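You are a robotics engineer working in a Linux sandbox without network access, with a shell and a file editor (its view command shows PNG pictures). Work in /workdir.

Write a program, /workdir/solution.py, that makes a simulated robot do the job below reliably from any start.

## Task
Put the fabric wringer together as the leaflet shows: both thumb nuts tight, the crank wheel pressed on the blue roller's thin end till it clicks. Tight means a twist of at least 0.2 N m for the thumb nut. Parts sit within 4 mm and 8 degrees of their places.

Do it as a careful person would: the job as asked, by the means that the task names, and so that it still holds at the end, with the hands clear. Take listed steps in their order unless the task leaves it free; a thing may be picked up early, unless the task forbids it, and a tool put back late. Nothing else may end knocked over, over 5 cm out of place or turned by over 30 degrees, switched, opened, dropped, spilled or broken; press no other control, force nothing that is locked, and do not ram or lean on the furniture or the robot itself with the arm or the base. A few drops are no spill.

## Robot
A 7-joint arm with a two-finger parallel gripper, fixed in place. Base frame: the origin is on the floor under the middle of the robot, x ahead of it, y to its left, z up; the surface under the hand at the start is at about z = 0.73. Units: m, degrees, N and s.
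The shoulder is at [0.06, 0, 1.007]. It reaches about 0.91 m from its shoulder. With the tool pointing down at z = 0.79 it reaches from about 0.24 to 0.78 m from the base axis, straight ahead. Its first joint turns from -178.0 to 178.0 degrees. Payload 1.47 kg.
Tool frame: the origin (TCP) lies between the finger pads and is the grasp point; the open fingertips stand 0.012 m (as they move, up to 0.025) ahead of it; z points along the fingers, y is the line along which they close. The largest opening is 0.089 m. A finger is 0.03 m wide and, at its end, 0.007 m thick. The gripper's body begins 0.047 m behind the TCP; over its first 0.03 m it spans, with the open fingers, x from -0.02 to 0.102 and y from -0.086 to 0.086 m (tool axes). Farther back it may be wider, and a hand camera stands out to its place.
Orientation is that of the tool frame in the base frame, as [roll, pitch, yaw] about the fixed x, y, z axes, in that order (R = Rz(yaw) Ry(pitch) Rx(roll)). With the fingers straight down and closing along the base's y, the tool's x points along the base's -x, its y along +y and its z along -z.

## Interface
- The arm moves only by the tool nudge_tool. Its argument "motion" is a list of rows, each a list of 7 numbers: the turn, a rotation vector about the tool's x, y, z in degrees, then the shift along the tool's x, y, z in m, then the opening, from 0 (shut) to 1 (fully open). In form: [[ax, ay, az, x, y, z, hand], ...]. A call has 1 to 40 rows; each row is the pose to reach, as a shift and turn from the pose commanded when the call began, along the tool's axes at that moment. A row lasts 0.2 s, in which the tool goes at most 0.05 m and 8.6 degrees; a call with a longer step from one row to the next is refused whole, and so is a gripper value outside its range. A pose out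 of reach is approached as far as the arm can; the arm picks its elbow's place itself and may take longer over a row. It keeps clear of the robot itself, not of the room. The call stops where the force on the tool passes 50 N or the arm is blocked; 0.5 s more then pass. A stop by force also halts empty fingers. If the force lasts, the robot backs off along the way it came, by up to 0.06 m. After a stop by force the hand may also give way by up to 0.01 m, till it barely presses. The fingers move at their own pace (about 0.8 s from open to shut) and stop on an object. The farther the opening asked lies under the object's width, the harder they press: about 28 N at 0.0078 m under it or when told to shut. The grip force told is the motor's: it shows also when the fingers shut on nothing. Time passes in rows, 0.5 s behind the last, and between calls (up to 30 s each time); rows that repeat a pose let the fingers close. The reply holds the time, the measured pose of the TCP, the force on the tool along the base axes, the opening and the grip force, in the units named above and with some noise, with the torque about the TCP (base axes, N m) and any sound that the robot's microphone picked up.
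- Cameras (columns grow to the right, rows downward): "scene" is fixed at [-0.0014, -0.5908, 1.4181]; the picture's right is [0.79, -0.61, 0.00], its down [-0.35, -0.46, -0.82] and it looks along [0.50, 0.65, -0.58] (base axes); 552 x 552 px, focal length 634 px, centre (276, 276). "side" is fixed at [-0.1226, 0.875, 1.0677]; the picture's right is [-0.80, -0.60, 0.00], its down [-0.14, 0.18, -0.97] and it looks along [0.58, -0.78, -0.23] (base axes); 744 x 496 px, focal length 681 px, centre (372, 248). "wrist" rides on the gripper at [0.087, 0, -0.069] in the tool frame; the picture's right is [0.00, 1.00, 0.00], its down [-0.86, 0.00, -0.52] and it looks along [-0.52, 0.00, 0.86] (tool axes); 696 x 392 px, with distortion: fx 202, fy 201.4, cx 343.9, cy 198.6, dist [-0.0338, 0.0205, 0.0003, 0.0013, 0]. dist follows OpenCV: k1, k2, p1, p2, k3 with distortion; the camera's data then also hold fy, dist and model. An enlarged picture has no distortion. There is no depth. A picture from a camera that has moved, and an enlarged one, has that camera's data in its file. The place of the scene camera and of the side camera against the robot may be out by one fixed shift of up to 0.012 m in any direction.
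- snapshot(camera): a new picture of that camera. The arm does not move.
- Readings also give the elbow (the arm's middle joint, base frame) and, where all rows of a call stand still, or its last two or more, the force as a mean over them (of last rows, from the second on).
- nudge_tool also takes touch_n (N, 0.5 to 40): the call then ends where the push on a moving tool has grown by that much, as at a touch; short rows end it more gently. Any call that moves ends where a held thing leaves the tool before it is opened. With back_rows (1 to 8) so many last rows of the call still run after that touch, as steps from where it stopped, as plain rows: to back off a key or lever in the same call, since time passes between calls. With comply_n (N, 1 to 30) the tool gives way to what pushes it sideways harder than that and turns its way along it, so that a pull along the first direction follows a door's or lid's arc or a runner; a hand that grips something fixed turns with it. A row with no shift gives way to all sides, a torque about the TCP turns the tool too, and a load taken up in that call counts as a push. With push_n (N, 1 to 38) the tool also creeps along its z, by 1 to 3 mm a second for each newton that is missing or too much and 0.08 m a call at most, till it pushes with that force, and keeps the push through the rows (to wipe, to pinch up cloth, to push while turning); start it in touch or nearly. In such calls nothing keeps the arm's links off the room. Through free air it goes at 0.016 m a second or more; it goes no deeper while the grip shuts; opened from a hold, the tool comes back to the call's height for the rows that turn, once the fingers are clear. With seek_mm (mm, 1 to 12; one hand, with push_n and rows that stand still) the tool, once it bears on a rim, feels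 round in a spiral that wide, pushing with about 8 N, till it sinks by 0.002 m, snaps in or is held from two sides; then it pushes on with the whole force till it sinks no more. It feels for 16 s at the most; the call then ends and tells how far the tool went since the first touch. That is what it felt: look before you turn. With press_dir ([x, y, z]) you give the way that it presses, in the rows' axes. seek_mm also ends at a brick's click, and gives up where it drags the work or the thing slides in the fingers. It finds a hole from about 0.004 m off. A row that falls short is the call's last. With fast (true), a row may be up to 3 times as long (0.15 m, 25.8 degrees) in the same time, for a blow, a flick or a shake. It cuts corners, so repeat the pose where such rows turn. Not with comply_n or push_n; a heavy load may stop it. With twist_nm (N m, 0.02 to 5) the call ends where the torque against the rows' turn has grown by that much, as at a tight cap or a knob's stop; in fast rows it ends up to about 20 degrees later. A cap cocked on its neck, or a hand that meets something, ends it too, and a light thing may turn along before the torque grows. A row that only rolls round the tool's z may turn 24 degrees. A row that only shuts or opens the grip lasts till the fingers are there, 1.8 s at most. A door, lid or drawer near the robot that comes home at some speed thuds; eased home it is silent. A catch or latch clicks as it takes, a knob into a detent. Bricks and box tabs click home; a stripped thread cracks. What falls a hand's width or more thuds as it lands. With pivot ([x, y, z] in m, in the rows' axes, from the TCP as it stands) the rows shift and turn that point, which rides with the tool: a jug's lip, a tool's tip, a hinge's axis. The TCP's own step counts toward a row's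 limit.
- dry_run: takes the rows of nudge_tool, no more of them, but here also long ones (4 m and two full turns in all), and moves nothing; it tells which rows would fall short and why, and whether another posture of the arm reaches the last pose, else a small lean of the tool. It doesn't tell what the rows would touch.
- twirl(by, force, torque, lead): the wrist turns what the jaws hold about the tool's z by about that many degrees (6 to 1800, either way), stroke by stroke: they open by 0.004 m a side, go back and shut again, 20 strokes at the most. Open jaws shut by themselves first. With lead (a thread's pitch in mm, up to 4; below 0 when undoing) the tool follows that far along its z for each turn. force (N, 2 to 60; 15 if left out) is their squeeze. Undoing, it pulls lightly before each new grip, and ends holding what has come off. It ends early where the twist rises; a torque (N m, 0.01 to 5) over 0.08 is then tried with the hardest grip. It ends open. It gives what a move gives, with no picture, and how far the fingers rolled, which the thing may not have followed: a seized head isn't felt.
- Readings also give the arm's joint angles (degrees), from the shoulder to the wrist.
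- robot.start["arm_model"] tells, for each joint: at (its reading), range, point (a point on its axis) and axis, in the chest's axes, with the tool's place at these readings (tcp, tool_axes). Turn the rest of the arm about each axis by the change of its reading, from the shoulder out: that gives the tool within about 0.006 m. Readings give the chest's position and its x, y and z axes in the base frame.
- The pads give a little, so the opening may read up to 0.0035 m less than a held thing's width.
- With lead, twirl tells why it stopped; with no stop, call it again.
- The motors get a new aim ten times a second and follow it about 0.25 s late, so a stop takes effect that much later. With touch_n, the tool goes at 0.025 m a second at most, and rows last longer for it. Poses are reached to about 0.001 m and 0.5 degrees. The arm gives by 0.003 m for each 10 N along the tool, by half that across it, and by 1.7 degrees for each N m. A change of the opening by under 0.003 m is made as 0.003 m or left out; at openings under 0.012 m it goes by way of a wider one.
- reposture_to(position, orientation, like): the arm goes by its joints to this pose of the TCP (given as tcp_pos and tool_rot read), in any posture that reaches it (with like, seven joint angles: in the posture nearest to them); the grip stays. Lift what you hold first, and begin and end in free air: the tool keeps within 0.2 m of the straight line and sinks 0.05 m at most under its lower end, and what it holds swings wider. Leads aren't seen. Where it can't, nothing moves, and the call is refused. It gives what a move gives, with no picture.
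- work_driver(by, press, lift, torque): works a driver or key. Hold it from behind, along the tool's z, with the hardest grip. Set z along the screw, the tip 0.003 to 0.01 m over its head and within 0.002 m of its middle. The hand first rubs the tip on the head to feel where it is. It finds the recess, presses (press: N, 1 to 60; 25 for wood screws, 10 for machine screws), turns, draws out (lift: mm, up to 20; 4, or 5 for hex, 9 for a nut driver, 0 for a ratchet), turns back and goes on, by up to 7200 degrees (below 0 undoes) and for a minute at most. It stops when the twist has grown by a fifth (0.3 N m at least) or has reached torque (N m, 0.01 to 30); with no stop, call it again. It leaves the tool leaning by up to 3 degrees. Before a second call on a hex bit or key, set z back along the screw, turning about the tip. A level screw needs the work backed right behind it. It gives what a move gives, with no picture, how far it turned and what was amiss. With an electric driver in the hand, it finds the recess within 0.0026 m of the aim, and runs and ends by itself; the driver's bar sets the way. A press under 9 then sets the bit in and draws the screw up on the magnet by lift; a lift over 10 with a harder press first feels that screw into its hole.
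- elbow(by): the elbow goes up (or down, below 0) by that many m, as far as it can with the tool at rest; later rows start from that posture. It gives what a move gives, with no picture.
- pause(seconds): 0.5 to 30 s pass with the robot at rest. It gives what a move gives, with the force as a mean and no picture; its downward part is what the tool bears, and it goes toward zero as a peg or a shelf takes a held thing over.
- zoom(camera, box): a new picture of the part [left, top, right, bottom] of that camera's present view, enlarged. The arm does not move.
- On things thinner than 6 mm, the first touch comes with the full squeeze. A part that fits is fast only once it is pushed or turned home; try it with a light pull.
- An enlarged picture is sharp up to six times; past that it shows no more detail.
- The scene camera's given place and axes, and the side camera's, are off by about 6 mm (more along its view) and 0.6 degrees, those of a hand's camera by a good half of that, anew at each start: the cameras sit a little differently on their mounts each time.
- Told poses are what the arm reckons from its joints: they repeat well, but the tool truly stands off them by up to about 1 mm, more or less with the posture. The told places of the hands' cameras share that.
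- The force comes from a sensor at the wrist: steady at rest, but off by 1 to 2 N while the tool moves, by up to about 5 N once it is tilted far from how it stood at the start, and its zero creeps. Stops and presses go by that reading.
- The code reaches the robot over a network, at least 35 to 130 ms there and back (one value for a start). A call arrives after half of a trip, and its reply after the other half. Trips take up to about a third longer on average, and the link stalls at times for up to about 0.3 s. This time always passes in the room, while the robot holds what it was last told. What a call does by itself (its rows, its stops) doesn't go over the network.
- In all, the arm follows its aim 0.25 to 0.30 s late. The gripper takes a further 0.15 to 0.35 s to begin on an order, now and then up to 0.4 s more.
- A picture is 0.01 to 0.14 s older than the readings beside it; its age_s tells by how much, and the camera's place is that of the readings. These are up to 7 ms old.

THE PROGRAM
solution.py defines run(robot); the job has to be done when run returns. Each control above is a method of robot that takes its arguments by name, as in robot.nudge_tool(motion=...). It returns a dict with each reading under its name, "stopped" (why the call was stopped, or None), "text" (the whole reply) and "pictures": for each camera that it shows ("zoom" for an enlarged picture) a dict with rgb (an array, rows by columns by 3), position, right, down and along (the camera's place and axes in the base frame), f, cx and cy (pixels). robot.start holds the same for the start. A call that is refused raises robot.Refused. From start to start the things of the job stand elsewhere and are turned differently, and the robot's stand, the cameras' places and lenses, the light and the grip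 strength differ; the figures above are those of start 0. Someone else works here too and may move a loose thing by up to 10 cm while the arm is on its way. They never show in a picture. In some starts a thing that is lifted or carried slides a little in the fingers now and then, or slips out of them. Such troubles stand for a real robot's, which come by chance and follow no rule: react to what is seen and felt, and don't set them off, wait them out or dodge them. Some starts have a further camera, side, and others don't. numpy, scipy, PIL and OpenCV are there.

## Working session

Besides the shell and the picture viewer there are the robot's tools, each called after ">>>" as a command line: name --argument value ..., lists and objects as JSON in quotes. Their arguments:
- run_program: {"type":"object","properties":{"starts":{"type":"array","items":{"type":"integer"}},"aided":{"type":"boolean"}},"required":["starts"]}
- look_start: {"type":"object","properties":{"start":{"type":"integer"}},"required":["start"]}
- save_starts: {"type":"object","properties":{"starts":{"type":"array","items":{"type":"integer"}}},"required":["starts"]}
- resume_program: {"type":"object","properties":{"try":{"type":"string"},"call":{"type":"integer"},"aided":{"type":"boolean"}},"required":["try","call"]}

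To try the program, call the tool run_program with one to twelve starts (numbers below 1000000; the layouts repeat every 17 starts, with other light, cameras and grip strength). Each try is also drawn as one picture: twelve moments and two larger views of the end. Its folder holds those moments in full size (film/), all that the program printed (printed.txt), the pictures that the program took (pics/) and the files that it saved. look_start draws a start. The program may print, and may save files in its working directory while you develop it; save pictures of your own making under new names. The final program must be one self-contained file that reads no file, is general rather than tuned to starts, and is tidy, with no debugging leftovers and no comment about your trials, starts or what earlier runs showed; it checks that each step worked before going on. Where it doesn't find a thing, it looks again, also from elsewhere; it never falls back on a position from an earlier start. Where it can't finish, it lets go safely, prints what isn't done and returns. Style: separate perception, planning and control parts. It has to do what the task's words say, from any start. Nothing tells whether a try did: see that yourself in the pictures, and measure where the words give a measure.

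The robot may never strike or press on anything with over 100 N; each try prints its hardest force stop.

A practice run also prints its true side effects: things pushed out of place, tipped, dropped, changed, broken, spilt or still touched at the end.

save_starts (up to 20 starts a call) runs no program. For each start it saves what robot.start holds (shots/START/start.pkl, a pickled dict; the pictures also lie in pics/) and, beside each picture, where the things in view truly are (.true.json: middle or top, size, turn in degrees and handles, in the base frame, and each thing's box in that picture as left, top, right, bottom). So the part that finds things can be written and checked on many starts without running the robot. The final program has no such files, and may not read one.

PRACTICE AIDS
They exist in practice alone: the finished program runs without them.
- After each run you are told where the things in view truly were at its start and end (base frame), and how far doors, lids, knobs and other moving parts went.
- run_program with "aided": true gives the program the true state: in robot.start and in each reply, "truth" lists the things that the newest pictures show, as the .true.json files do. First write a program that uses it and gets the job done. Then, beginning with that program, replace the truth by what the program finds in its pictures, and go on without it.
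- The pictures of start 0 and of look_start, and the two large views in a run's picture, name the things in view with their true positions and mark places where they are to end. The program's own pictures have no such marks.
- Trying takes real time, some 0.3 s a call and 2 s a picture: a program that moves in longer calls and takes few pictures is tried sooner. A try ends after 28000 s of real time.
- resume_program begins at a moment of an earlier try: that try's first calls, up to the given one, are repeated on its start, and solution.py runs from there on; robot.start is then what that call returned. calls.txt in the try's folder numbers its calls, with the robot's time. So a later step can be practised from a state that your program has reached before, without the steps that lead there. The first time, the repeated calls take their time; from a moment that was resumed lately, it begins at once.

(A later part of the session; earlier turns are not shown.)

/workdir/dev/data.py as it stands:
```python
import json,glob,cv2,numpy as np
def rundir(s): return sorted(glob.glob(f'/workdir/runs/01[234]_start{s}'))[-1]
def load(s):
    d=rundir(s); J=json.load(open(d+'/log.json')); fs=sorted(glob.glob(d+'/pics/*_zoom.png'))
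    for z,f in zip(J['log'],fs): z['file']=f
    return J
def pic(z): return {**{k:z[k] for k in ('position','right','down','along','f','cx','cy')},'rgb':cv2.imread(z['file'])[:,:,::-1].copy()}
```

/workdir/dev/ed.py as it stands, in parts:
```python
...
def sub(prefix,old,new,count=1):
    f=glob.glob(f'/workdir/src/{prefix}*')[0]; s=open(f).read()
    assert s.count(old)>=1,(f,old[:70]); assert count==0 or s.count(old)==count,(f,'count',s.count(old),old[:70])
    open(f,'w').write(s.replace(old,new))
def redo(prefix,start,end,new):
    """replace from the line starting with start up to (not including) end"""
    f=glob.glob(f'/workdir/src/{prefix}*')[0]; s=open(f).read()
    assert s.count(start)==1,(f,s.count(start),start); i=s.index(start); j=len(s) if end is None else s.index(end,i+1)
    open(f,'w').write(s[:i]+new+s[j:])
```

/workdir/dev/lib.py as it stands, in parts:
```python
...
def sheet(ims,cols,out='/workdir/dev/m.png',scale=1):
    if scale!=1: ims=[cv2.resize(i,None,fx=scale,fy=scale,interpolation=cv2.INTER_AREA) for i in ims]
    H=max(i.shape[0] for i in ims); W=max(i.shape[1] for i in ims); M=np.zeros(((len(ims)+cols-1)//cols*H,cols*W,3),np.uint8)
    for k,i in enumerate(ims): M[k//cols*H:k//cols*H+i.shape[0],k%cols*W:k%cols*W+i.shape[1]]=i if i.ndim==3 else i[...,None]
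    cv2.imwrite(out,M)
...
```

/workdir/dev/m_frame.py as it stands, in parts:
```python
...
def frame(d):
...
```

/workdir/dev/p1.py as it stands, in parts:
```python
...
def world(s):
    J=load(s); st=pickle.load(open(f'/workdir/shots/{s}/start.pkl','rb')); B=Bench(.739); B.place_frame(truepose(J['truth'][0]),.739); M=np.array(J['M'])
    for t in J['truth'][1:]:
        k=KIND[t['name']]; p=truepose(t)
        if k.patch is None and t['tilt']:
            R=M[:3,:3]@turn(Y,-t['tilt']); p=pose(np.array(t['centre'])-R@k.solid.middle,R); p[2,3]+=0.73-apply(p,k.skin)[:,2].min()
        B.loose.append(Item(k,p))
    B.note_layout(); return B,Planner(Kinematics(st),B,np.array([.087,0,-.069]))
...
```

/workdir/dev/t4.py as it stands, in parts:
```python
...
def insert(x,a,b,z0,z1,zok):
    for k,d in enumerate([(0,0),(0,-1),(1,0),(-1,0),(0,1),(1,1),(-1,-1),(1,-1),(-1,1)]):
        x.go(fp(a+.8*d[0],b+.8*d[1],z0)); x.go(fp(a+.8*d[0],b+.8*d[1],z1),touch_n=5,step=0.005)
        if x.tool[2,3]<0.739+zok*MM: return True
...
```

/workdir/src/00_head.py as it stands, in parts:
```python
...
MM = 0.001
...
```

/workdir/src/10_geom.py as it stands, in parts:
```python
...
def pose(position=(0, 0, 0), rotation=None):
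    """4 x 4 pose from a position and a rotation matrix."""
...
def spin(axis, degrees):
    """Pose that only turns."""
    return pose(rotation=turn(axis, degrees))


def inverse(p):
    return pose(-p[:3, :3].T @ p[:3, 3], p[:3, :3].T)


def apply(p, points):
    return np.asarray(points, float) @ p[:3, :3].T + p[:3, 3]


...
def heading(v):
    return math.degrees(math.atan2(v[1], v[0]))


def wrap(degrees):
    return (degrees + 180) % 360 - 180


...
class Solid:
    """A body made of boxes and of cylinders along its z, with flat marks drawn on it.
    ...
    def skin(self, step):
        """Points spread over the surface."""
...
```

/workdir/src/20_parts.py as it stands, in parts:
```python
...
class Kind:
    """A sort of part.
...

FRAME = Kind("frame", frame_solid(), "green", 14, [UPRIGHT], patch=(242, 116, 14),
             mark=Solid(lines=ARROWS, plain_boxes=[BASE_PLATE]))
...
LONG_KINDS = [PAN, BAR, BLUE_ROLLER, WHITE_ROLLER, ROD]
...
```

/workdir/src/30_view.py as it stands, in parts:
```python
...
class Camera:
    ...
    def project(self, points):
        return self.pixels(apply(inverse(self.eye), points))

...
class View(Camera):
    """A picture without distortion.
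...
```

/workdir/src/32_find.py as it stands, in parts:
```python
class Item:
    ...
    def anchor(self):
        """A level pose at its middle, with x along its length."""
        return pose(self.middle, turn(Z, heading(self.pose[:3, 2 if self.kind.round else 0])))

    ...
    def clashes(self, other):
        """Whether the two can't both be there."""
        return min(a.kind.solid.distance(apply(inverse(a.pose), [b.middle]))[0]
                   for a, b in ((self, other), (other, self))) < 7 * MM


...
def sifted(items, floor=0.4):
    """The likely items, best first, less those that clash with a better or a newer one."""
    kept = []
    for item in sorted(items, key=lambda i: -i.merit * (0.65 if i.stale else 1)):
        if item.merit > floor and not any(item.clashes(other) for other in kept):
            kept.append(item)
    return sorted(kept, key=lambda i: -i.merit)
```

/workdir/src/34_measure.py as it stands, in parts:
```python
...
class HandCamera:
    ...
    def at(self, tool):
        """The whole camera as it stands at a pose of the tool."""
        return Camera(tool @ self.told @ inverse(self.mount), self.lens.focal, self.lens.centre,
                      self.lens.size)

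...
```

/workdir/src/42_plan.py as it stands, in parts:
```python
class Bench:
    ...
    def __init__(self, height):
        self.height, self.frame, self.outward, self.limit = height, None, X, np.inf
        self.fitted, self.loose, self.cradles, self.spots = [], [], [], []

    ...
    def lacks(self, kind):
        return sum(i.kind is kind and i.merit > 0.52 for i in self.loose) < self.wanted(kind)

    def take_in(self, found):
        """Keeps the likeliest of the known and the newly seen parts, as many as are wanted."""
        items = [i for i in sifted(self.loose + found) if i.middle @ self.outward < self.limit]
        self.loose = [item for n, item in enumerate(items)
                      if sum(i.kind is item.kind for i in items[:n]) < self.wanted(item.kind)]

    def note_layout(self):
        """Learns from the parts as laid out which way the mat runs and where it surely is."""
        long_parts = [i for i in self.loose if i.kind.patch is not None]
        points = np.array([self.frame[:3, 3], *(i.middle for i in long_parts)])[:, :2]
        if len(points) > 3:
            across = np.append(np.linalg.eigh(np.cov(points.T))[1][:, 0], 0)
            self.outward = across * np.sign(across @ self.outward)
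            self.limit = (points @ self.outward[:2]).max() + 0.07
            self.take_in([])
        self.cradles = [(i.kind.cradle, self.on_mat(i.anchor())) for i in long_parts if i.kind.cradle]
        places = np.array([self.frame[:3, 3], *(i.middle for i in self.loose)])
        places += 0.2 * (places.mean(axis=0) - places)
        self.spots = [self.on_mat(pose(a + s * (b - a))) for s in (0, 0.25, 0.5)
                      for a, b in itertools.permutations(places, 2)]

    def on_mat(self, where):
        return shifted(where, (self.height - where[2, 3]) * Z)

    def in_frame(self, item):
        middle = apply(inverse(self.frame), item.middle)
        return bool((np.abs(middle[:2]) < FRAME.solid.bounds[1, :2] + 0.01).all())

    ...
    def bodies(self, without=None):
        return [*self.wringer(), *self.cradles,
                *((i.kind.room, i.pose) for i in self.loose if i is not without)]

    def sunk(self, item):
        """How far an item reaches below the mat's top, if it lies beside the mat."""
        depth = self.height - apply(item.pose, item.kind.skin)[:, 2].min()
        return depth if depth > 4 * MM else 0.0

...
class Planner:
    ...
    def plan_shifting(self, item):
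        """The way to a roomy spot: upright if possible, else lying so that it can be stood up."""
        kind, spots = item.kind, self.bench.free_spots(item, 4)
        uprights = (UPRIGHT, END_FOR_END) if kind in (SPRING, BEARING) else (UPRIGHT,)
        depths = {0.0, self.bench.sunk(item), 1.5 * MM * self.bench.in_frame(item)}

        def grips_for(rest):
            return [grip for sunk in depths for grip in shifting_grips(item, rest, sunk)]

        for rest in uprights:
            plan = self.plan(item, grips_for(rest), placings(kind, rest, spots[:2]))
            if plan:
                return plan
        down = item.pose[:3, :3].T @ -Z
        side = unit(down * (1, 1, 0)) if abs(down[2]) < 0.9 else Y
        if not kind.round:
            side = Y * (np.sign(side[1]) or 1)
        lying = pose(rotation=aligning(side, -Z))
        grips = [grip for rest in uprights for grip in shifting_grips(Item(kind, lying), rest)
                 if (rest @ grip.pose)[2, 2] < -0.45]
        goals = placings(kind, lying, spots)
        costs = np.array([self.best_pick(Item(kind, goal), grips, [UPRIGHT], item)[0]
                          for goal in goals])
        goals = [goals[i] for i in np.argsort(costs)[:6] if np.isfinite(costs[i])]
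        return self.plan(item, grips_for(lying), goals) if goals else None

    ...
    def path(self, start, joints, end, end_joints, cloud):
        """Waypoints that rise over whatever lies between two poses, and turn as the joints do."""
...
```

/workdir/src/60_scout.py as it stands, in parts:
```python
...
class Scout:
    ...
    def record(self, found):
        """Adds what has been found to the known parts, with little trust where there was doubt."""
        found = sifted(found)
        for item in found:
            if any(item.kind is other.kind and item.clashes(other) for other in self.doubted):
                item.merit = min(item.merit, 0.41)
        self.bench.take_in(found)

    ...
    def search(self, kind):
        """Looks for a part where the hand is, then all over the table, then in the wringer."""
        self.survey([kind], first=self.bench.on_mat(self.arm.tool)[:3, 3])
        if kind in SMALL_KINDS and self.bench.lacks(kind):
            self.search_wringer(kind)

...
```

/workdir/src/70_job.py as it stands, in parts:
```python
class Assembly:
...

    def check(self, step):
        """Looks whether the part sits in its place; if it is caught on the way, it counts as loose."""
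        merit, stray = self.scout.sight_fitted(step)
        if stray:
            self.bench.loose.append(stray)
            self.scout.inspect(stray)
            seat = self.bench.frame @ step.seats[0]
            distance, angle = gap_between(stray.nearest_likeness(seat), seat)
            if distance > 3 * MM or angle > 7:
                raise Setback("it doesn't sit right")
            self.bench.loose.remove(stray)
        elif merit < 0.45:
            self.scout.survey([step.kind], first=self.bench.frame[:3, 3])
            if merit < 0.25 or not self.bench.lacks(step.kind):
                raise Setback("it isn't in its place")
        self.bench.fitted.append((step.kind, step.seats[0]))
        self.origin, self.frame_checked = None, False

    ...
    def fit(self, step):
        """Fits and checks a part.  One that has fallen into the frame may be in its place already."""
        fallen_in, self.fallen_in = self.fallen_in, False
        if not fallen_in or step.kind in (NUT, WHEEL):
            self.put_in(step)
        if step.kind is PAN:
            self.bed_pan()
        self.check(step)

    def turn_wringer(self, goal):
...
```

```bash
cd /workdir; cat dev/debug.py dev/dropin.py dev/sum.sh dev/ctx.sh dev/resume.sh dev/ed.py; ls runs | tail; df -h /workdir | tail -1
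```

```text
# ---------------- development logging ----------------
import time as _time, pickle as _pickle, traceback as _tb, sys as _sys, os as _os
np.set_printoptions(precision=1,suppress=True,linewidth=200)
class _D: log=None; n=0; A=None; truth=None; views=[]; t=0; robot=None
def L(*a): print(f'{_D.n} {_D.t:.0f}s',*a,file=_D.log,flush=True)
_KIND={'wringer frame':FRAME,'drip pan':PAN,'blue drive roller':BLUE_ROLLER,'white roller':WHITE_ROLLER,'top bar':BAR,'brass bearing':BEARING,'pressure block':BLOCK,'red spring':SPRING,'guide rod':ROD,'thumb nut':NUT,'crank wheel':WHEEL}
class _Robot:
    def __init__(s,r): s.r=r; s.start=r.start; s.Refused=r.Refused
    def __getattr__(s,name):
        def call(**k):
            r=getattr(s.r,name)(**k); _D.n+=1; _D.t=r.get('time_s',_D.t)
            if name=='zoom':
                if 'truth' in r: _D.truth=r['truth'] if isinstance(r['truth'],list) else r['truth']['things']
                z=r['pictures']['zoom']; A=_D.A
                _D.views.append(dict(n=_D.n,pic={q:z[q] for q in z if q!='rgb'},tool=A.arm.tool,width=A.arm.width,mount=A.scout.camera.mount,balance=A.scout.camera.balance,frame=A.bench.frame,height=A.bench.height,
                  fitted=[(q.name,p) for q,p in A.bench.fitted],loose=[(i.kind.name,i.pose,i.merit) for i in A.bench.loose],load=A.hand.load and (A.hand.load.kind.name,A.hand.load.pose),truth=_D.truth,by=_sys._getframe(3).f_code.co_name))
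            odd=[l for l in r.get('text','').split('\n') if l.startswith('heard') or 'out of reach' in l or 'leant' in l or (l.startswith('hardest') and l!=getattr(_D,'hard',''))]
            for l in odd:
                if l.startswith('hardest'): _D.hard=l
            if (r.get('stopped') and 'as much as was asked' not in r['stopped']) or (odd and name!='dry_run'): L('  !',name,r.get('stopped'),*odd)
            if name=='dry_run' and 'every row is in reach' not in r['text']: L('  dry',r['text'][:160])
            return r
        return call
def _true(kind,near):
    c=[t for t in _D.truth or [] if _KIND.get(t['name']) is kind]
    if not c: return ''
    t=min(c,key=lambda t:np.linalg.norm(t['centre']-near)); return f"true{(t['centre']-near)*1e3} tilt{t['tilt']}"
def _wrap(cls,name,after=None,before=None):
    f=getattr(cls,name) if cls else globals()[name]
    def g(*a,**k):
        b=before(*a,**k) if before else None
        r=f(*a,**k)
        if after: after(r,b,*a,**k)
        return r
    setattr(cls,name,g) if cls else globals().__setitem__(name,g)
def _d(a,b): m=inverse(a)@b; return f'{m[:3,3]*1e3}{rotation_vector(m[:3,:3])}'
def _tilt(T): return round(angle_between(T[:3,2],-Z))
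def _fr(s):
    p=inverse(_D.A.bench.frame)@s.tool if _D.A.bench.frame is not None else s.tool
    return p[:3,3]*1e3
_wrap(Scout,'calibrate',lambda r,b,s,f:L('calib',_d(np.eye(4),s.camera.mount),s.bench.frame[:3,3]*1e3))
_wrap(Scout,'touch_base',lambda r,b,s:L('touch',_d(np.eye(4),s.camera.mount),s.bench.frame[:3,3]*1e3))
_wrap(Scout,'survey',lambda r,b,s,*a,**k:L('survey',*[f'{i.kind.name.split()[-1]}{i.merit*100:.0f}' for i in s.bench.loose]))
_wrap(Scout,'confirm',lambda r,b,s,i,o:L(' confirm',i.kind.name,f'pic{len(_D.views)-1}',_d(b,i.pose),'up',round(i.pose[2,2],2),'z',round((i.pose[2,3]-s.bench.height)*1e3,1),_true(i.kind,i.middle)),lambda s,i,o:i.pose)

def _ml(r,l,T,tag):
    mid=np.vstack(l.kind.room.hulls); mid=(mid.min(0)+mid.max(0))/2; c=[t for t in _D.truth or [] if _KIND.get(t['name']) is l.kind]; e=''
    if c: t=min(c,key=lambda t:np.linalg.norm(t['centre']-T[:3,3])); e=f"true{(apply(inverse(T),t['centre'])-apply(r.pose,mid))*1e3} tilt{t['tilt']}"
    L('  load',f'pic{len(_D.views)-1}',round(r.merit,2),_d(pose(.015*Z),r.pose@inverse(l.pose)@pose(.015*Z)),e,tag)
_wrap(Hold,'__init__',lambda r,b,s,l,v,T,*a:_ml(s.load,l,T,f'hold {s.looks[1].merit:.2f}'))
_wrap(Hold,'review',lambda r,b,s,v,T,*a:_ml(r[0],s.load,T,'SLID' if r[1] else ''))
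_wrap(None,'locate',lambda r,b,*a:L('  locate',r and (r.kind.name,round(float(r.merit),2))))
_refine=refine
def refine(item,*a,**k):
    r=_refine(item,*a,**k); _D.last=r; return r
_wrap(Scout,'track_frame',lambda r,b,s,v,*a:L('  frame',f'pic{len(_D.views)-1}',round(_D.last.merit,2),round(_D.last.share,2),_d(b,_D.last.pose)),lambda s,v,*a:s.bench.frame)
_D.rec=[]
_wrap(None,'recognise',lambda r,b,*a:_D.rec.append((len(_D.views)-1,r.merit)))
def _sf(r,b,s,st):
    per={}
    for p,m in _D.rec: per.setdefault(p,[]).append(m)
    _D.rec=[]
    L(' fitted',st.kind.name,round(r[0],2),r[1] and _d(s.bench.frame@st.seats[0],r[1].pose),*[f'pic{p}:{m[0]:.2f}/{max(m[1:]):.2f}' for p,m in per.items()],_true(st.kind,apply(s.bench.frame@st.seats[0],st.kind.solid.middle)))
_wrap(Scout,'sight_fitted',_sf)
_wrap(Arm,'feel',lambda r,b,s,t,*a:L('  feel',r,'from',b[0],'at',_fr(s),'off',_D.A.bench.frame[:3,:3].T@(s.tool[:3,3]-t[:3,3])*1e3,'F',s.force-b[1],'T',np.round((s.torque-b[2])*100),'w',s.width),lambda s,t,*a:(_D.A.bench.frame[:3,:3].T@(s.tool[:3,3]-s.aim[:3,3])*1e3,s.force,s.torque))
_wrap(Arm,'push',lambda r,b,s,d,n,k=0:L('  push',n,k,s.text.split('stopped')[-1][:150].replace('\n',' ') if k else '','at',_fr(s),'F',s.force-b[0],'T',np.round((s.torque-b[1])*100),'turn',rotation_vector(s.tool[:3,:3]@b[2][:3,:3].T),'w',s.width),lambda s,*a:(s.force,s.torque,s.tool))
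_wrap(Assembly,'ease_in',lambda r,b,s,st,seat,rise:L('  ease',r,round(rise*1e3,1),(apply(inverse(s.bench.frame)@s.arm.tool,s.hand.load.pose[:3,3])-seat[:3,3])*1e3))
_wrap(Arm,'twirl',lambda r,b,s,*a:L('  twirl',r,_fr(s),))
_wrap(Arm,'reposture',lambda r,b,s,*a:L('  reposture',r,s.joints))
_wrap(Hand,'grip',None,lambda s,i,p:L(' pick',i.kind.name,'cost',round(p.cost,1),'tilt',_tilt(p.pick),_tilt(p.goal@p.grip.pose),'drop',round(p.drop*1e3),'open',round(p.opening*1e3),s.arm.joints.round()))
_NAMED={k.name:k for k in [FRAME]+LONG_KINDS+SMALL_KINDS}
_D.states={}; _D.resume=None
def _items(l): return [(i.kind.name,i.pose,i.merit) for i in l]
def _state(A):
    b=A.bench; c=A.scout.camera
    return dict(start=_D.start,tool0=_D.tool0,mount=c.mount,balance=c.balance,bench={k:v for k,v in b.__dict__.items() if k not in('fitted','loose','cradles')},
      fitted=[(k.name,p) for k,p in b.fitted],loose=_items(b.loose),doubted=_items(A.scout.doubted),
      cradles=[(next(k.name for k in LONG_KINDS if k.cradle is s),p) for s,p in b.cradles],aim=A.arm.aim,opening=A.arm.opening)
def _step(s,st):
    L('STEP',st.kind.name,s.attempt)
    if not s.hand.load: _D.states[_D.n]=_pickle.dumps(_state(s))
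_wrap(Assembly,'fit',None,_step)
_wrap(Assembly,'take_note',None,lambda s,e:L('SETBACK',_sys.exc_info()[1],[f.name for f in _tb.extract_tb(_sys.exc_info()[2]) if f.name!='g'][1:]))
_init=Assembly.__init__
def _i(s,r):
    S=_D.resume; _D.A=s
    if S is None:
        w=r.start['pictures']['wrist']
        _D.start={k:r.start[k] for k in('arm_model','chest position','chest axes')}; _D.start['pictures']={'wrist':{k:w[k] for k in w if k!='rgb'}}
        _init(s,r); _D.tool0=s.arm.tool; return
    _D.start=S['start']; _D.tool0=S['tool0']
    r.start={**r.r.pause(seconds=0.5),**S['start']}; _D.n+=1; r.start['pictures']={'wrist':{**S['start']['pictures']['wrist'],'rgb':np.full((392,696,3),128,np.uint8)}}
    _init(s,r); c=s.scout.camera; c.told=inverse(S['tool0'])@c.lens.told; s.planner.eye=c.told[:3,3]; c.mount=S['mount']; c.balance=S['balance']
    b=s.bench; b.__dict__.update(S['bench']); b.fitted=[(_NAMED[n],p) for n,p in S['fitted']]
    b.loose,s.scout.doubted=([Item(_NAMED[n],p,m) for n,p,m in S[k]] for k in('loose','doubted'))
    b.cradles=[(_NAMED[n].cradle,p) for n,p in S['cradles']]; s.arm.aim=S['aim']; s.arm.opening=S['opening']
    s.get_ready=lambda:None
Assembly.__init__=_i
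_run=run
def run(robot):
    _D.log=open('log.txt','w'); t0=_time.time()
    try: _run(_Robot(robot))
    finally:
        _pickle.dump(_D.views,open('views.pkl','wb')); _pickle.dump(_D.states,open('states.pkl','wb')); print('real',round(_time.time()-t0),'cpu',round(_time.process_time()))
_wrap(Hand,'drag',lambda r,b,s,i,t,w:L(' drag',i.kind.name,w*1e3))
_wrap(Scout,'inspect',None,lambda s,i:L(' inspect',i.kind.name))
_wrap(Assembly,'set_down',None,lambda s,g:L(' set_down',g[:3,3]*1e3))
_wrap(Scout,'refind_frame',lambda r,b,s:L(' refind',_d(b,s.bench.frame)),lambda s:s.bench.frame)
_wrap(Scout,'feel_floor',lambda r,b,s:L('  floor',round(r*1e3,1)))
_wrap(Arm,'rub',lambda r,b,s,*a:L('  rub',_fr(s),s.force-b),lambda s,*a:s.force)
_wrap(Assembly,'turn_wringer',lambda r,b,s,g:L(' turned',_d(g,s.bench.frame),_true(FRAME,s.bench.frame[:3,3]+.08*Z)))
_wrap(None,'skew',lambda r,b,*a:L('  skew',round(r,1),a,_D.A.arm.force,_D.A.arm.torque))
_wrap(Scout,'search_wringer',lambda r,b,s,k:L('in wringer',*[f'{i.kind.name.split()[-1]}{i.merit*100:.0f}{apply(inverse(s.bench.frame),i.middle)*1e3}{_true(k,i.middle)}' for i in s.bench.loose if i.kind is k]))

_lu=Assembly.line_up; _D.done=set()
def _line_up(s,st):
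    n=len(s.bench.fitted); rng=np.random.default_rng(int(abs(s.bench.frame[0,3])*1e6)+n)
    where={1:(rng.uniform(-45,45),rng.uniform(-12,12)),2:(rng.uniform(-50,50),rng.choice([-44,44])),5:(rng.uniform(-50,50),rng.choice([-44,44,-44])),8:(rng.uniform(-50,50),-43),10:(rng.uniform(-70,70),rng.uniform(-8,8))}.get(n)
    if where is not None and n not in _D.done:
        _D.done.add(n); l=s.hand.load; f=s.bench.frame
        R=s.arm.aim[:3,:3] if n<3 or n==10 else downward(heading(f[:3,1]*np.sign(where[1])))@turn(Y,-25)
        T=pose(apply(f,np.array([*where,20])*MM)-R@l.middle,R)
        try:
            s.hand.travel(s.hand.free_pose(T)); L('DROP',st.kind.name,apply(inverse(f)@s.arm.tool,l.middle)*1e3)
        except Dropped: raise
        except Setback: L('nodrop')
        s.arm.set_opening(s.arm.width+.012); s.arm.rest(); raise Dropped
    if n==11: raise SystemExit
    return _lu(s,st)
Assembly.line_up=_line_up
_r2=run
def run(robot):
    try: _r2(robot)
    except SystemExit: print('enough')
# usage: sum.sh 029
for d in /workdir/runs/$1_*; do echo "== $(basename $d) $(tail -1 $d/log.txt | cut -d' ' -f1-2)"; grep -E "SETBACK|SLID|set_down| drag|  ! .*(passed|block|thud|crack|leant|hardest)" $d/log.txt | cut -c1-150 | sed 's/  */ /g' | head -${2:-14}; grep -v "^real" $d/printed.txt | tail -1 | cut -c1-200; done
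# usage: ctx.sh run pattern before after
grep -m${5:-1} -B${3:-8} -A${4:-4} "$2" /workdir/runs/$1/log.txt | cut -c1-170
cd /workdir; python - "$@" <<'X'
import sys,pickle,glob,base64
d=glob.glob(f'/workdir/runs/{sys.argv[1]}')[0]; S=pickle.load(open(d+'/states.pkl','rb')); n=int(sys.argv[2])
open('dev/_resume.py','w').write(f"\nimport base64\n_D.resume=_pickle.loads(base64.b64decode({base64.b64encode(S[n])!r})); _D.n={n}\n"+(open(sys.argv[3]).read() if len(sys.argv)>3 else ''))
X
bash dev/build.sh dev/_resume.py
import glob
def sub(prefix,old,new,count=1):
    f=glob.glob(f'/workdir/src/{prefix}*')[0]; s=open(f).read()
    assert s.count(old)>=1,(f,old[:70]); assert count==0 or s.count(old)==count,(f,'count',s.count(old),old[:70])
    open(f,'w').write(s.replace(old,new))
def redo(prefix,start,end,new):
    """replace from the line starting with start up to (not including) end"""
    f=glob.glob(f'/workdir/src/{prefix}*')[0]; s=open(f).read()
    assert s.count(start)==1,(f,s.count(start),start); i=s.index(start); j=len(s) if end is None else s.index(end,i+1)
    open(f,'w').write(s[:i]+new+s[j:])
035_start42
035_start44
035_start47
035_start49
036_start49
037_start51
037_start56
037_start57
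037_start60
037_start62
/dev/vda        252G  2.4G   79G   3% /
```

```bash
cd /workdir; bash dev/sum.sh 037 30; cat dev/lib.py dev/rv.py dev/p1.py
```

```text
== 037_start51 716 1756s
77 136s SETBACK the part left the fingers ['fit', 'put_in', '_line_up']
117 204s SETBACK it isn't in its place ['fit', 'check']
130 224s SETBACK the part left the fingers ['fit', 'put_in', 'fetch', 'take', 'move', 'move', 'follow', '_halt']
211 368s drag bearing [ -0. -40. 0.]
225 408s drag bearing [ 0. 40. 0.]
239 448s drag bearing [ -0. -40. 0.]
253 487s drag bearing [ 0. 40. 0.]
267 526s drag bearing [ -0. -40. 0.]
267 526s SETBACK it doesn't come to lie so that it can be fitted ['fit', 'put_in', 'fetch']
281 565s drag bearing [ 0. 40. 0.]
296 611s drag bearing [ -0. -40. 0.]
310 654s drag bearing [ 0. 40. 0.]
325 699s drag bearing [ -0. -40. 0.]
339 740s drag bearing [ 0. 40. 0.]
339 740s SETBACK it doesn't come to lie so that it can be fitted ['fit', 'put_in', 'fetch']
354 785s drag bearing [ -0. -40. 0.]
368 827s drag bearing [ 0. 40. 0.]
384 884s drag bearing [ -0. -40. 0.]
398 927s drag bearing [ 0. 40. 0.]
414 983s drag bearing [ -0. -40. 0.]
414 983s SETBACK it doesn't come to lie so that it can be fitted ['fit', 'put_in', 'fetch']
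428 1026s drag bearing [ 0. 40. 0.]
443 1076s drag bearing [ -0. -40. 0.]
458 1120s drag bearing [ 0. 40. 0.]
473 1170s drag bearing [ -0. -40. 0.]
488 1214s drag bearing [ 0. 40. 0.]
488 1214s SETBACK it doesn't come to lie so that it can be fitted ['fit', 'put_in', 'fetch']
503 1264s drag bearing [ -0. -40. 0.]
517 1301s drag bearing [ 0. 40. 0.]
531 1339s drag bearing [ -0. -40. 0.]
Not fitted: bearing, blue roller, white roller, pressure block, pressure block, spring, spring, top bar, thumb nut, thumb nut, guide rod, guide rod, crank wheel
== 037_start56 814 1368s
76 136s SETBACK the part left the fingers ['fit', 'put_in', '_line_up']
117 211s SETBACK it isn't in its place ['fit', 'check']
200 369s drag bearing [-38.6 10.4 0. ]
219 404s set_down [ 349.2 -276.7 739.2]
245 443s SETBACK the part left the fingers ['fit', 'put_in', '_line_up']
257 462s SETBACK it isn't in its place ['fit', 'check']
276 489s set_down [ 349.2 -276.7 739.2]
391 670s SETBACK the part left the fingers ['fit', 'put_in', '_line_up']
431 739s SETBACK it isn't in its place ['fit', 'check']
437 748s SETBACK it isn't where it was seen ['fit', 'put_in', 'fetch', 'take', 'approach', 'confirm']
439 756s ! nudge_tool stopped in row 25: the arm was blocked (arm near the robot's body); the commanded pose is now the measured one
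439 756s SETBACK the arm stopped short ['fit', 'put_in', 'fetch', 'take', 'approach', 'confirm', 'travel', 'move', 'move']
513 866s SETBACK it isn't where it was seen ['fit', 'put_in', 'fetch', 'inspect', 'confirm']
556 935s SETBACK it isn't where it was seen ['fit', 'put_in', 'fetch', 'inspect', 'confirm']
599 1003s SETBACK it isn't where it was seen ['fit', 'put_in', 'fetch', 'inspect', 'confirm']
642 1073s SETBACK it isn't where it was seen ['fit', 'put_in', 'fetch', 'inspect', 'confirm']
685 1146s SETBACK it isn't where it was seen ['fit', 'put_in', 'fetch', 'inspect', 'confirm']
728 1219s SETBACK it isn't where it was seen ['fit', 'put_in', 'fetch', 'take', 'approach', 'confirm']
771 1295s SETBACK it isn't where it was seen ['fit', 'put_in', 'fetch', 'take', 'approach', 'confirm']
814 1368s SETBACK it isn't where it was seen ['fit', 'put_in', 'fetch', 'take', 'approach', 'confirm']
Not fitted: pressure block, spring, spring, top bar, thumb nut, thumb nut, guide rod, guide rod, crank wheel
== 037_start57 829 1450s
76 139s SETBACK the part left the fingers ['fit', 'put_in', '_line_up']
115 207s SETBACK it isn't in its place ['fit', 'check']
198 342s set_down [ 352.5 -123.4 738.3]
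224 379s SETBACK the part left the fingers ['fit', 'put_in', '_line_up']
263 452s SETBACK it isn't in its place ['fit', 'check']
318 542s set_down [ 352.5 -123.4 738.3]
432 714s SETBACK the part left the fingers ['fit', 'put_in', '_line_up']
576 930s SETBACK the fingers didn't close on the part ['fit', 'put_in', 'fetch', 'take', 'grip']
583 937s SETBACK it isn't where it was seen ['fit', 'put_in', 'fetch', 'take', 'approach', 'confirm']
603 975s SETBACK the part left the fingers ['fit', 'put_in', '_line_up']
617 1006s SETBACK it isn't in its place ['fit', 'check']
636 1033s set_down [ 377.3 -321.1 744.8]
665 1072s set_down [ 374.2 -330.6 738.3]
748 1189s SETBACK the part left the fingers ['fit', 'put_in', '_line_up']
enough
== 037_start60 746 1320s
14 19s SETBACK the frame doesn't show as expected ['get_ready', 'calibrate']
28 37s SETBACK the frame doesn't show as expected ['get_ready', 'calibrate']
42 55s SETBACK the frame doesn't show as expected ['get_ready', 'calibrate']
56 74s SETBACK the frame doesn't show as expected ['get_ready', 'calibrate']
108 167s SETBACK the part left the fingers ['fit', 'put_in', '_line_up', 'line_up', 'aim_at', 'travel', 'move', 'move', 'follow', '_halt']
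160 255s SETBACK the part left the fingers ['fit', 'put_in', '_line_up']
201 329s SETBACK it isn't in its place ['fit', 'check']
285 476s set_down [400.7 148.1 739.5]
310 511s ! nudge_tool None heard: thud
311 512s SETBACK the part left the fingers ['fit', 'put_in', '_line_up']
323 531s SETBACK it isn't in its place ['fit', 'check']
426 686s SETBACK the part left the fingers ['fit', 'put_in', '_line_up']
440 714s SETBACK it isn't in its place ['fit', 'check']
489 791s set_down [301.2 219.1 739.5]
573 906s ! nudge_tool None heard: thud
574 908s SETBACK the part left the fingers ['fit', 'put_in', '_line_up']
589 945s SETBACK it isn't in its place ['fit', 'check']
663 1052s SETBACK the part left the fingers ['fit', 'put_in', '_line_up']
enough
== 037_start62 545 1043s
43 80s SETBACK the part left the fingers ['fit', 'put_in', '_line_up', 'line_up', 'aim_at', 'travel', 'move', 'move', 'follow', '_halt']
94 161s SETBACK the part left the fingers ['fit', 'put_in', '_line_up']
137 234s SETBACK it isn't in its place ['fit', 'check']
156 265s set_down [ 467.8 -196.5 739.4]
236 389s SETBACK the hand can't get at it ['fit', 'put_in', 'fetch']
281 486s SETBACK the hand can't get at it ['fit', 'put_in', 'fetch']
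324 578s SETBACK the hand can't get at it ['fit', 'put_in', 'fetch']
369 674s SETBACK the hand can't get at it ['fit', 'put_in', 'fetch']
412 768s SETBACK the hand can't get at it ['fit', 'put_in', 'fetch']
457 861s SETBACK the hand can't get at it ['fit', 'put_in', 'fetch']
500 950s SETBACK the hand can't get at it ['fit', 'put_in', 'fetch']
545 1043s SETBACK the hand can't get at it ['fit', 'put_in', 'fetch']
Not fitted: bearing, blue roller, white roller, pressure block, pressure block, spring, spring, top bar, thumb nut, thumb nut, guide rod, guide rod, crank wheel
import sys,glob,time,pickle,json; sys.path.insert(0,'/workdir/dev')
for _f in sorted(glob.glob('/workdir/src/*.py')): exec(compile(open(_f).read(),_f,'exec'))
from data import *
np.set_printoptions(precision=2,suppress=True,linewidth=170)
KIND={'wringer frame':FRAME,'drip pan':PAN,'blue drive roller':BLUE_ROLLER,'white roller':WHITE_ROLLER,'top bar':BAR,'brass bearing':BEARING,'pressure block':BLOCK,'red spring':SPRING,'guide rod':ROD,'thumb nut':NUT,'crank wheel':WHEEL}
def truepose(t):
    k=KIND[t['name']]
    if k in(BLUE_ROLLER,WHITE_ROLLER,ROD): R=turn(Z,t['yaw']+90)@turn(Y,90)
    else: R=turn(Z,t['yaw'])
    mid=k.solid.middle.copy()
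    if k is FRAME: mid[2]=0.08
    return pose(np.array(t['centre'])-R@mid,R)
def overlay(view,sightings,gain=1.2):
    im=np.clip(view.rgb[:,:,::-1]*float(gain),0,255).astype(np.uint8).copy()
    for s in sightings:
        for p in s.trace()[1]:
            x,y=int(p[0]),int(p[1])
            if 1<=x<im.shape[1] and 0<=y<im.shape[0]: im[y,x]=(255,0,255); im[y,x-1]=(255,255,255)
    return im
def sheet(ims,cols,out='/workdir/dev/m.png',scale=1):
    if scale!=1: ims=[cv2.resize(i,None,fx=scale,fy=scale,interpolation=cv2.INTER_AREA) for i in ims]
    H=max(i.shape[0] for i in ims); W=max(i.shape[1] for i in ims); M=np.zeros(((len(ims)+cols-1)//cols*H,cols*W,3),np.uint8)
    for k,i in enumerate(ims): M[k//cols*H:k//cols*H+i.shape[0],k%cols*W:k%cols*W+i.shape[1]]=i if i.ndim==3 else i[...,None]
    cv2.imwrite(out,M)
def label(im,t): cv2.putText(im,str(t),(3,14),0,.5,(255,255,0),1); return im
exec(open('/workdir/dev/lib.py').read())
NAMED={k.name:k for k in [FRAME]+LONG_KINDS+SMALL_KINDS}
class Run:
    def __init__(s,name):
        s.d=glob.glob(f'/workdir/runs/{name}')[0]; s.V=pickle.load(open(s.d+'/views.pkl','rb')); s.files=sorted(glob.glob(s.d+'/pics/*_zoom.png'),key=lambda f:int(f.split('/')[-1].split("_")[0]))[-len(s.V):]
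    def view(s,i):
        z=s.V[i]; return View({**z['pic'],'rgb':cv2.imread(s.files[i])[:,:,::-1].copy()},z['mount'],z['balance'])
    def hand(s,i): return hand_solid(round(s.V[i]['width'],4)),s.V[i]['tool']
    def fitted(s,i): return [(NAMED[n].room,s.V[i]['frame']@p) for n,p in s.V[i]['fitted']]
    def load(s,i): z=s.V[i]['load']; return z and Item(NAMED[z[0]],z[1])
def crop(im,v,P,half,size=348):
    c=v.project(P); h=half*v.scale(P); k=size/(2*h)
    return cv2.warpAffine(im,np.array([[k,0,size/2-k*(c[0]-.5)],[0,k,size/2-k*(c[1]-.5)]]),(size,size),flags=cv2.INTER_CUBIC),lambda p:(p-c)*k+size/2
def closeup(v,P,half,sightings,size=348,gain=1.6):
    im,f=crop(np.clip(v.rgb[:,:,::-1]*float(gain),0,255).astype(np.uint8),v,P,half,size)
    for s,col in zip(sightings,[(255,0,255),(0,255,255),(255,255,0)]):
        for p in f(s.trace()[1]): cv2.circle(im,(int(p[0]),int(p[1])),1,col,-1)
    return im
exec(open('/workdir/dev/lib.py').read())
PP=pickle.load(open('/workdir/dev/poses.pkl','rb')); Ms=pickle.load(open('/workdir/dev/mounts.pkl','rb'))
def tilt(T): return angle_between(T[:3,2],-Z)
def world(s):
    J=load(s); st=pickle.load(open(f'/workdir/shots/{s}/start.pkl','rb')); B=Bench(.739); B.place_frame(truepose(J['truth'][0]),.739); M=np.array(J['M'])
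    for t in J['truth'][1:]:
        k=KIND[t['name']]; p=truepose(t)
        if k.patch is None and t['tilt']:
            R=M[:3,:3]@turn(Y,-t['tilt']); p=pose(np.array(t['centre'])-R@k.solid.middle,R); p[2,3]+=0.73-apply(p,k.skin)[:,2].min()
        B.loose.append(Item(k,p))
    B.note_layout(); return B,Planner(Kinematics(st),B,np.array([.087,0,-.069]))
if __name__=='__main__':
  for s in map(int,sys.argv[1:]):
    B,P=world(s); out=[]; t0=time.time()
    for step in LEAFLET:
        k=step.kind; txt=k.name.split()[-1][:3]
        items=[i for i in B.loose if i.kind is k]
        for rnd in range(4):
            plans=[(P.plan_fitting(i,step),i) for i in items]; good=[p for p in plans if p[0]]
            if good: break
            i=items[0]; sp=P.plan_shifting(i) if k.patch is None else None
            if not sp: break
            txt+=f'<shift {sp.cost:.1f} t{tilt(sp.pick):.0f}>{tilt(sp.goal@sp.grip.pose):.0f}>'; i.pose=sp.goal
        if not good: out.append(txt+' NONE'); B.loose.remove(items[0]); B.fitted.append((k,step.seats[0])); continue
        p,i=min(good,key=lambda p:p[0].cost); a,b=tilt(p.pick),tilt(p.goal@p.grip.pose)
        out.append(f'{txt}{p.cost:.1f}'+(f'(t{a:.0f}>{b:.0f})' if a+b>1 else '')+(f'd{p.drop*1e3:.0f}' if k in(ROD,) or(k is BLOCK and p.drop) else '')+('n' if p.opening-p.grip.width<.01 else ''))
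        B.loose.remove(i); B.fitted.append((k,step.seats[0]))
    print(s,f'{time.time()-t0:.0f}s',*out,flush=True)
```

View /workdir/start0/pics/000_scene.png

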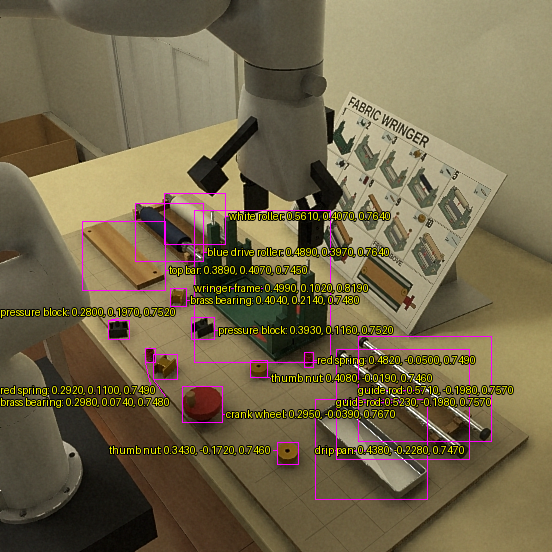

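```bash
cd /workdir; python - <<'X'
import glob,re,collections
D=collections.defaultdict(list)
for f in sorted(glob.glob('runs/03[0-7]_*/log.txt')):
    for l in open(f):
        m=re.match(r'\d+ \d+s  fitted ([a-z ]+) ([\d.]+) (\S+)(.*)',l)
        if m:
            t=re.search(r'true\[([^\]]*)\]',l)
            d=max(abs(float(x)) for x in t.group(1).split()) if t else None
            D[m.group(1)].append((float(m.group(2)),d,f.split('/')[1]))
for k,v in D.items():
    ok=sorted(x[0] for x in v if x[1] is not None and x[1]<(16 if 'wheel' in k or 'blue' in k else 6)); bad=sorted(x[0] for x in v if x[1] is None or x[1]>=(16 if 'wheel' in k or 'blue' in k else 6))
    print(k,len(ok),ok[:6],'| other',bad)
X
```

```text
drip pan 28 [0.67, 0.7, 0.71, 0.71, 0.73, 0.74] | other []
bearing 53 [0.87, 0.88, 0.9, 0.9, 0.9, 0.9] | other [0.0, 0.0, 0.0, 0.0, 0.0, 0.0, 0.0, 0.0, 0.0]
blue roller 25 [0.73, 0.77, 0.77, 0.77, 0.78, 0.78] | other []
white roller 25 [0.66, 0.7, 0.72, 0.72, 0.73, 0.73] | other []
pressure block 48 [0.62, 0.64, 0.66, 0.66, 0.68, 0.68] | other [0.21, 0.25, 0.27]
spring 47 [0.8, 0.83, 0.85, 0.87, 0.87, 0.87] | other [0.0, 0.0, 0.0, 0.42]
top bar 24 [0.68, 0.9, 0.91, 0.91, 0.92, 0.92] | other []
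thumb nut 46 [0.82, 0.83, 0.84, 0.84, 0.84, 0.85] | other []
guide rod 44 [0.6, 0.61, 0.62, 0.62, 0.62, 0.62] | other []
crank wheel 21 [0.75, 0.75, 0.79, 0.8, 0.82, 0.83] | other []
```

```bash
cd /workdir; cat > dev/lay.py <<'X'
exec(open('/workdir/dev/p1.py').read().split("if __name__")[0])
for s in range(17):
    J=load(s); M=np.array(J['M']); B,P=world(s); inv=inverse(M)
    out=[]
    for i in B.loose:
        if i.kind.patch is not None: out.append(f"{i.kind.name.split()[0][:3]}:{wrap(2*(heading(i.anchor()[:3,0])-heading(M[:3,1])))/2:.0f}")
    xs=[apply(inv,i.middle)[0] for i in B.loose if i.kind.patch is not None]; sm=[apply(inv,i.middle)[0] for i in B.loose if i.kind.patch is None]
    print(s,f'out err {wrap(heading(B.outward)-heading(M[:3,0])):.1f}',*out,'long',round(min(xs),3),round(max(xs),3),'small',round(min(sm),3),round(max(sm),3),'frame',round(apply(inv,B.frame[:3,3])[0],3), 'M',M[:2,3].round(2))
X
OMP_NUM_THREADS=1 python dev/lay.py; cat dev/data.py | head -30
```

```text
0 out err 2.8 dri:0 blu:0 whi:0 top:0 gui:0 gui:0 long 0.0 0.182 small -0.109 0.093 frame 0.11 M [0.39 0.  ]
1 out err 2.9 dri:0 blu:0 whi:0 top:0 gui:0 gui:0 long 0.0 0.183 small -0.107 0.013 frame 0.11 M [0.43 0.32]
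2 out err 3.5 dri:0 blu:0 whi:0 top:0 gui:0 gui:0 long 0.0 0.187 small -0.133 0.104 frame 0.069 M [ 0.54 -0.11]
3 out err 2.9 dri:0 blu:0 whi:0 top:0 gui:0 gui:0 long 0.0 0.183 small -0.108 0.08 frame 0.11 M [0.43 0.32]
4 out err 2.8 dri:0 blu:0 whi:0 top:0 gui:0 gui:0 long 0.0 0.182 small -0.114 0.016 frame 0.109 M [0.48 0.28]
5 out err 2.9 dri:0 blu:0 whi:0 top:0 gui:0 gui:0 long 0.0 0.183 small -0.111 0.005 frame 0.11 M [ 0.38 -0.13]
6 out err 2.5 dri:0 blu:0 whi:0 top:0 gui:0 gui:0 long 0.0 0.178 small -0.113 0.004 frame 0.108 M [ 0.44 -0.26]
7 out err 3.0 dri:0 blu:0 whi:0 top:0 gui:0 gui:0 long 0.0 0.185 small -0.134 0.029 frame 0.111 M [ 0.25 -0.29]
8 out err 2.9 dri:0 blu:0 whi:0 top:0 gui:0 gui:0 long 0.0 0.183 small -0.096 0.034 frame 0.11 M [0.43 0.32]
9 out err 2.7 dri:0 blu:0 whi:0 top:0 gui:0 gui:0 long 0.0 0.181 small -0.115 0.046 frame 0.109 M [0.42 0.21]
10 out err 2.6 dri:0 blu:0 whi:0 top:0 gui:0 gui:0 long 0.0 0.18 small -0.112 0.017 frame 0.108 M [0.47 0.28]
11 out err 2.9 dri:0 blu:0 whi:0 top:0 gui:0 gui:0 long 0.0 0.183 small -0.111 0.08 frame 0.11 M [ 0.53 -0.08]
12 out err 2.9 dri:0 blu:0 whi:0 top:0 gui:0 gui:0 long 0.0 0.183 small -0.093 0.075 frame 0.113 M [0.43 0.24]
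13 out err 3.3 dri:0 blu:0 whi:0 top:0 gui:0 gui:0 long 0.0 0.187 small -0.109 0.027 frame 0.112 M [0.43 0.26]
14 out err 2.6 dri:0 blu:0 whi:0 top:0 gui:0 gui:0 long 0.0 0.18 small -0.13 0.059 frame 0.109 M [0.47 0.29]
15 out err 2.9 dri:0 blu:0 whi:0 top:0 gui:0 gui:0 long 0.0 0.182 small -0.113 0.014 frame 0.11 M [0.4  0.35]
16 out err 3.2 dri:0 blu:0 whi:0 top:0 gui:0 gui:0 long 0.0 0.187 small -0.121 0.092 frame 0.111 M [0.45 0.16]
import json,glob,cv2,numpy as np
def rundir(s): return sorted(glob.glob(f'/workdir/runs/01[234]_start{s}'))[-1]
def load(s):
    d=rundir(s); J=json.load(open(d+'/log.json')); fs=sorted(glob.glob(d+'/pics/*_zoom.png'))
    for z,f in zip(J['log'],fs): z['file']=f
    return J
def pic(z): return {**{k:z[k] for k in ('position','right','down','along','f','cx','cy')},'rgb':cv2.imread(z['file'])[:,:,::-1].copy()}
```

```bash
cd /workdir; cat > /tmp/e1.py <<'X'
import sys; sys.path.insert(0,'/workdir/dev')
from ed import *
redo('42','    def note_layout(self):','        places = np.array([self.frame','''    def note_layout(self):
        """Learns from the parts as laid out which way the mat runs and where it surely is.

        The long parts lie along the mat, and the leaflet stands behind it.
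        """
        anchors = [self.on_mat(i.anchor()) for i in self.loose if i.kind in LONG_KINDS]
        kinds = [i.kind for i in self.loose if i.kind in LONG_KINDS]
        self.fixtures = [(kind.cradle, at) for kind, at in zip(kinds, anchors) if kind.cradle]
        if len(anchors) > 2:
            crossings = [at[:3, 1] * np.sign(at[:3, 1] @ self.outward) for at in anchors]
            mat = spin(Z, heading(np.median(crossings, axis=0)))
            low, high = np.percentile(apply(inverse(mat), np.array(anchors)[:, :3, 3]), (0, 100), 0)
            foot = mat @ pose((high[0] + BEHIND, (low[1] + high[1]) / 2, self.height))
            self.outward, self.limit = mat[:3, 0], high[0] + BEHIND
            self.fixtures.append((STAND, foot @ spin(Y, 30)))
            self.take_in([])
''')
sub('42','self.fitted, self.loose, self.cradles, self.spots = [], [], [], []','self.fitted, self.loose, self.fixtures, self.spots = [], [], [], []')
sub('42','*self.cradles','*self.fixtures',2)
sub('20','''FRAME = Kind("frame"''','''STAND = Solid(plain_boxes=[(0, 10, -230, 230, 40, 340)])  # the leaflet, before it is leant back
BEHIND = 115 * MM  # how far behind the last of the long parts the leaflet stands
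FRAME = Kind("frame"''')
sub('42','depths = {0.0, self.bench.sunk(item), 1.5 * MM * self.bench.in_frame(item)}','depths = {0.0, self.bench.sunk(item), *np.array([1.5, 7, 13]) * MM * self.bench.in_frame(item)}')
redo('60','        found = sifted(found)\n','        self.bench.take_in(found)','''        found = sifted(found)
        for item in found:
            if doubts := sum(item.kind is other.kind and item.clashes(other) for other in self.doubted):
                item.merit = min(item.merit, 0.4 + 0.01 / doubts)
''')
sub('70','if merit < 0.25 or not self.bench.lacks(step.kind):','if merit < 0.35 or fallen_in or not self.bench.lacks(step.kind):')
sub('70','def check(self, step):','def check(self, step, fallen_in):')
sub('70','        self.check(step)\n','        self.check(step, fallen_in)\n')
X
python /tmp/e1.py; sed -i "s/'fitted','loose','cradles'/'fitted','loose','fixtures'/; s/cradles=\[(next(k.name for k in LONG_KINDS if k.cradle is s),p) for s,p in b.cradles\]/cradles=[(next((k.name for k in LONG_KINDS if k.cradle is s),None),p) for s,p in b.fixtures]/; s/b.cradles=\[(_NAMED\[n\].cradle,p) for n,p in S\['cradles'\]\]/b.fixtures=[(_NAMED[n].cradle if n else STAND,p) for n,p in S['cradles']]/" dev/debug.py; grep -c fixtures dev/debug.py
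cat > dev/lay2.py <<'X'
exec(open('/workdir/dev/p1.py').read().split("if __name__")[0])
ims=[]
for s in (0,1,2,6,7,12):
    B,P=world(s); st=pickle.load(open(f'/workdir/shots/{s}/start.pkl','rb')); v=View(st['pictures']['scene']); im=v.rgb[:,:,::-1].copy()
    so,w=B.fixtures[-1]
    for p in v.project(apply(w,so.skin(0.02))): cv2.circle(im,(int(p[0]),int(p[1])),1,(255,0,255),-1)
    ims.append(im)
sheet(ims,3,scale=.8)
X
OMP_NUM_THREADS=1 python dev/lay2.py
```

```text
3Traceback (most recent call last):
  File "/tmp/e1.py", line 22, in <module>
    sub('20','''FRAME = Kind("frame"''','''STAND = Solid(plain_boxes=[(0, 10, -230, 230, 40, 340)])  # the leaflet, before it is leant back
    ~~~^^^^^^^^^^^^^^^^^^^^^^^^^^^^^^^^^^^^^^^^^^^^^^^^^^^^^^^^^^^^^^^^^^^^^^^^^^^^^^^^^^^^^^^^^^^^^^^^^^^^^^^^^^^^^^^^^^^^^^^^^^^^^^^^^^^^
    BEHIND = 115 * MM  # how far behind the last of the long parts the leaflet stands
    ^^^^^^^^^^^^^^^^^^^^^^^^^^^^^^^^^^^^^^^^^^^^^^^^^^^^^^^^^^^^^^^^^^^^^^^^^^^^^^^^^
    FRAME = Kind("frame"''')
    ^^^^^^^^^^^^^^^^^^^^^^^^
  File "/workdir/dev/ed.py", line 4, in sub
    assert s.count(old)>=1,(f,old[:70]); assert count==0 or s.count(old)==count,(f,'count',s.count(old),old[:70])
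                                                ^^^^^^^^^^^^^^^^^^^^^^^^^^^^^^^
AssertionError: ('/workdir/src/20_parts.py', 'count', 2, 'FRAME = Kind("frame"')
Traceback (most recent call last):
  File "/workdir/dev/lay2.py", line 4, in <module>
    B,P=world(s); st=pickle.load(open(f'/workdir/shots/{s}/start.pkl','rb')); v=View(st['pictures']['scene']); im=v.rgb[:,:,::-1].copy()
        ~~~~~^^^
  File "<string>", line 11, in world
  File "/workdir/src/42_plan.py", line 45, in note_layout
    foot = mat @ pose((high[0] + BEHIND, (low[1] + high[1]) / 2, self.height))
                                 ^^^^^^
NameError: name 'BEHIND' is not defined
```

View /workdir/dev/m.png

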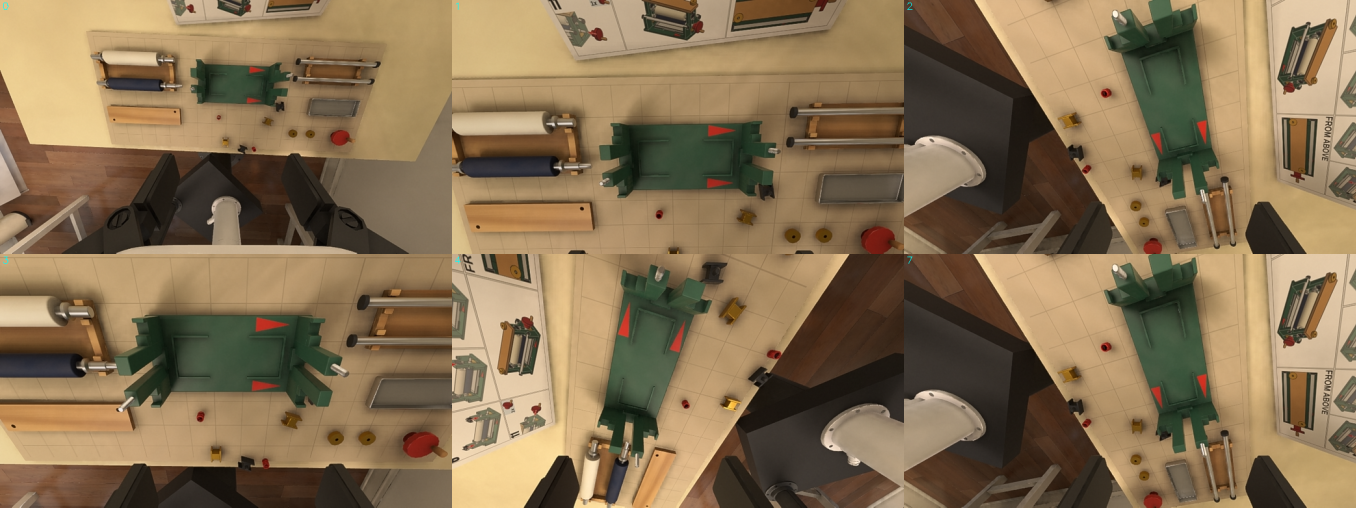

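```bash
cd /workdir; python - <<'X'
s=open('/tmp/e1.py').read()
head=s[:s.index("redo('42'")]; rest=s[s.index("sub('20'"):].replace("""'''FRAME = Kind("frame"''','''STAND""","""'''\\nFRAME = Kind("frame"''','''\\nSTAND""")
exec(head+rest)
X
OMP_NUM_THREADS=1 python dev/lay2.py
```

```text
(no output)
```

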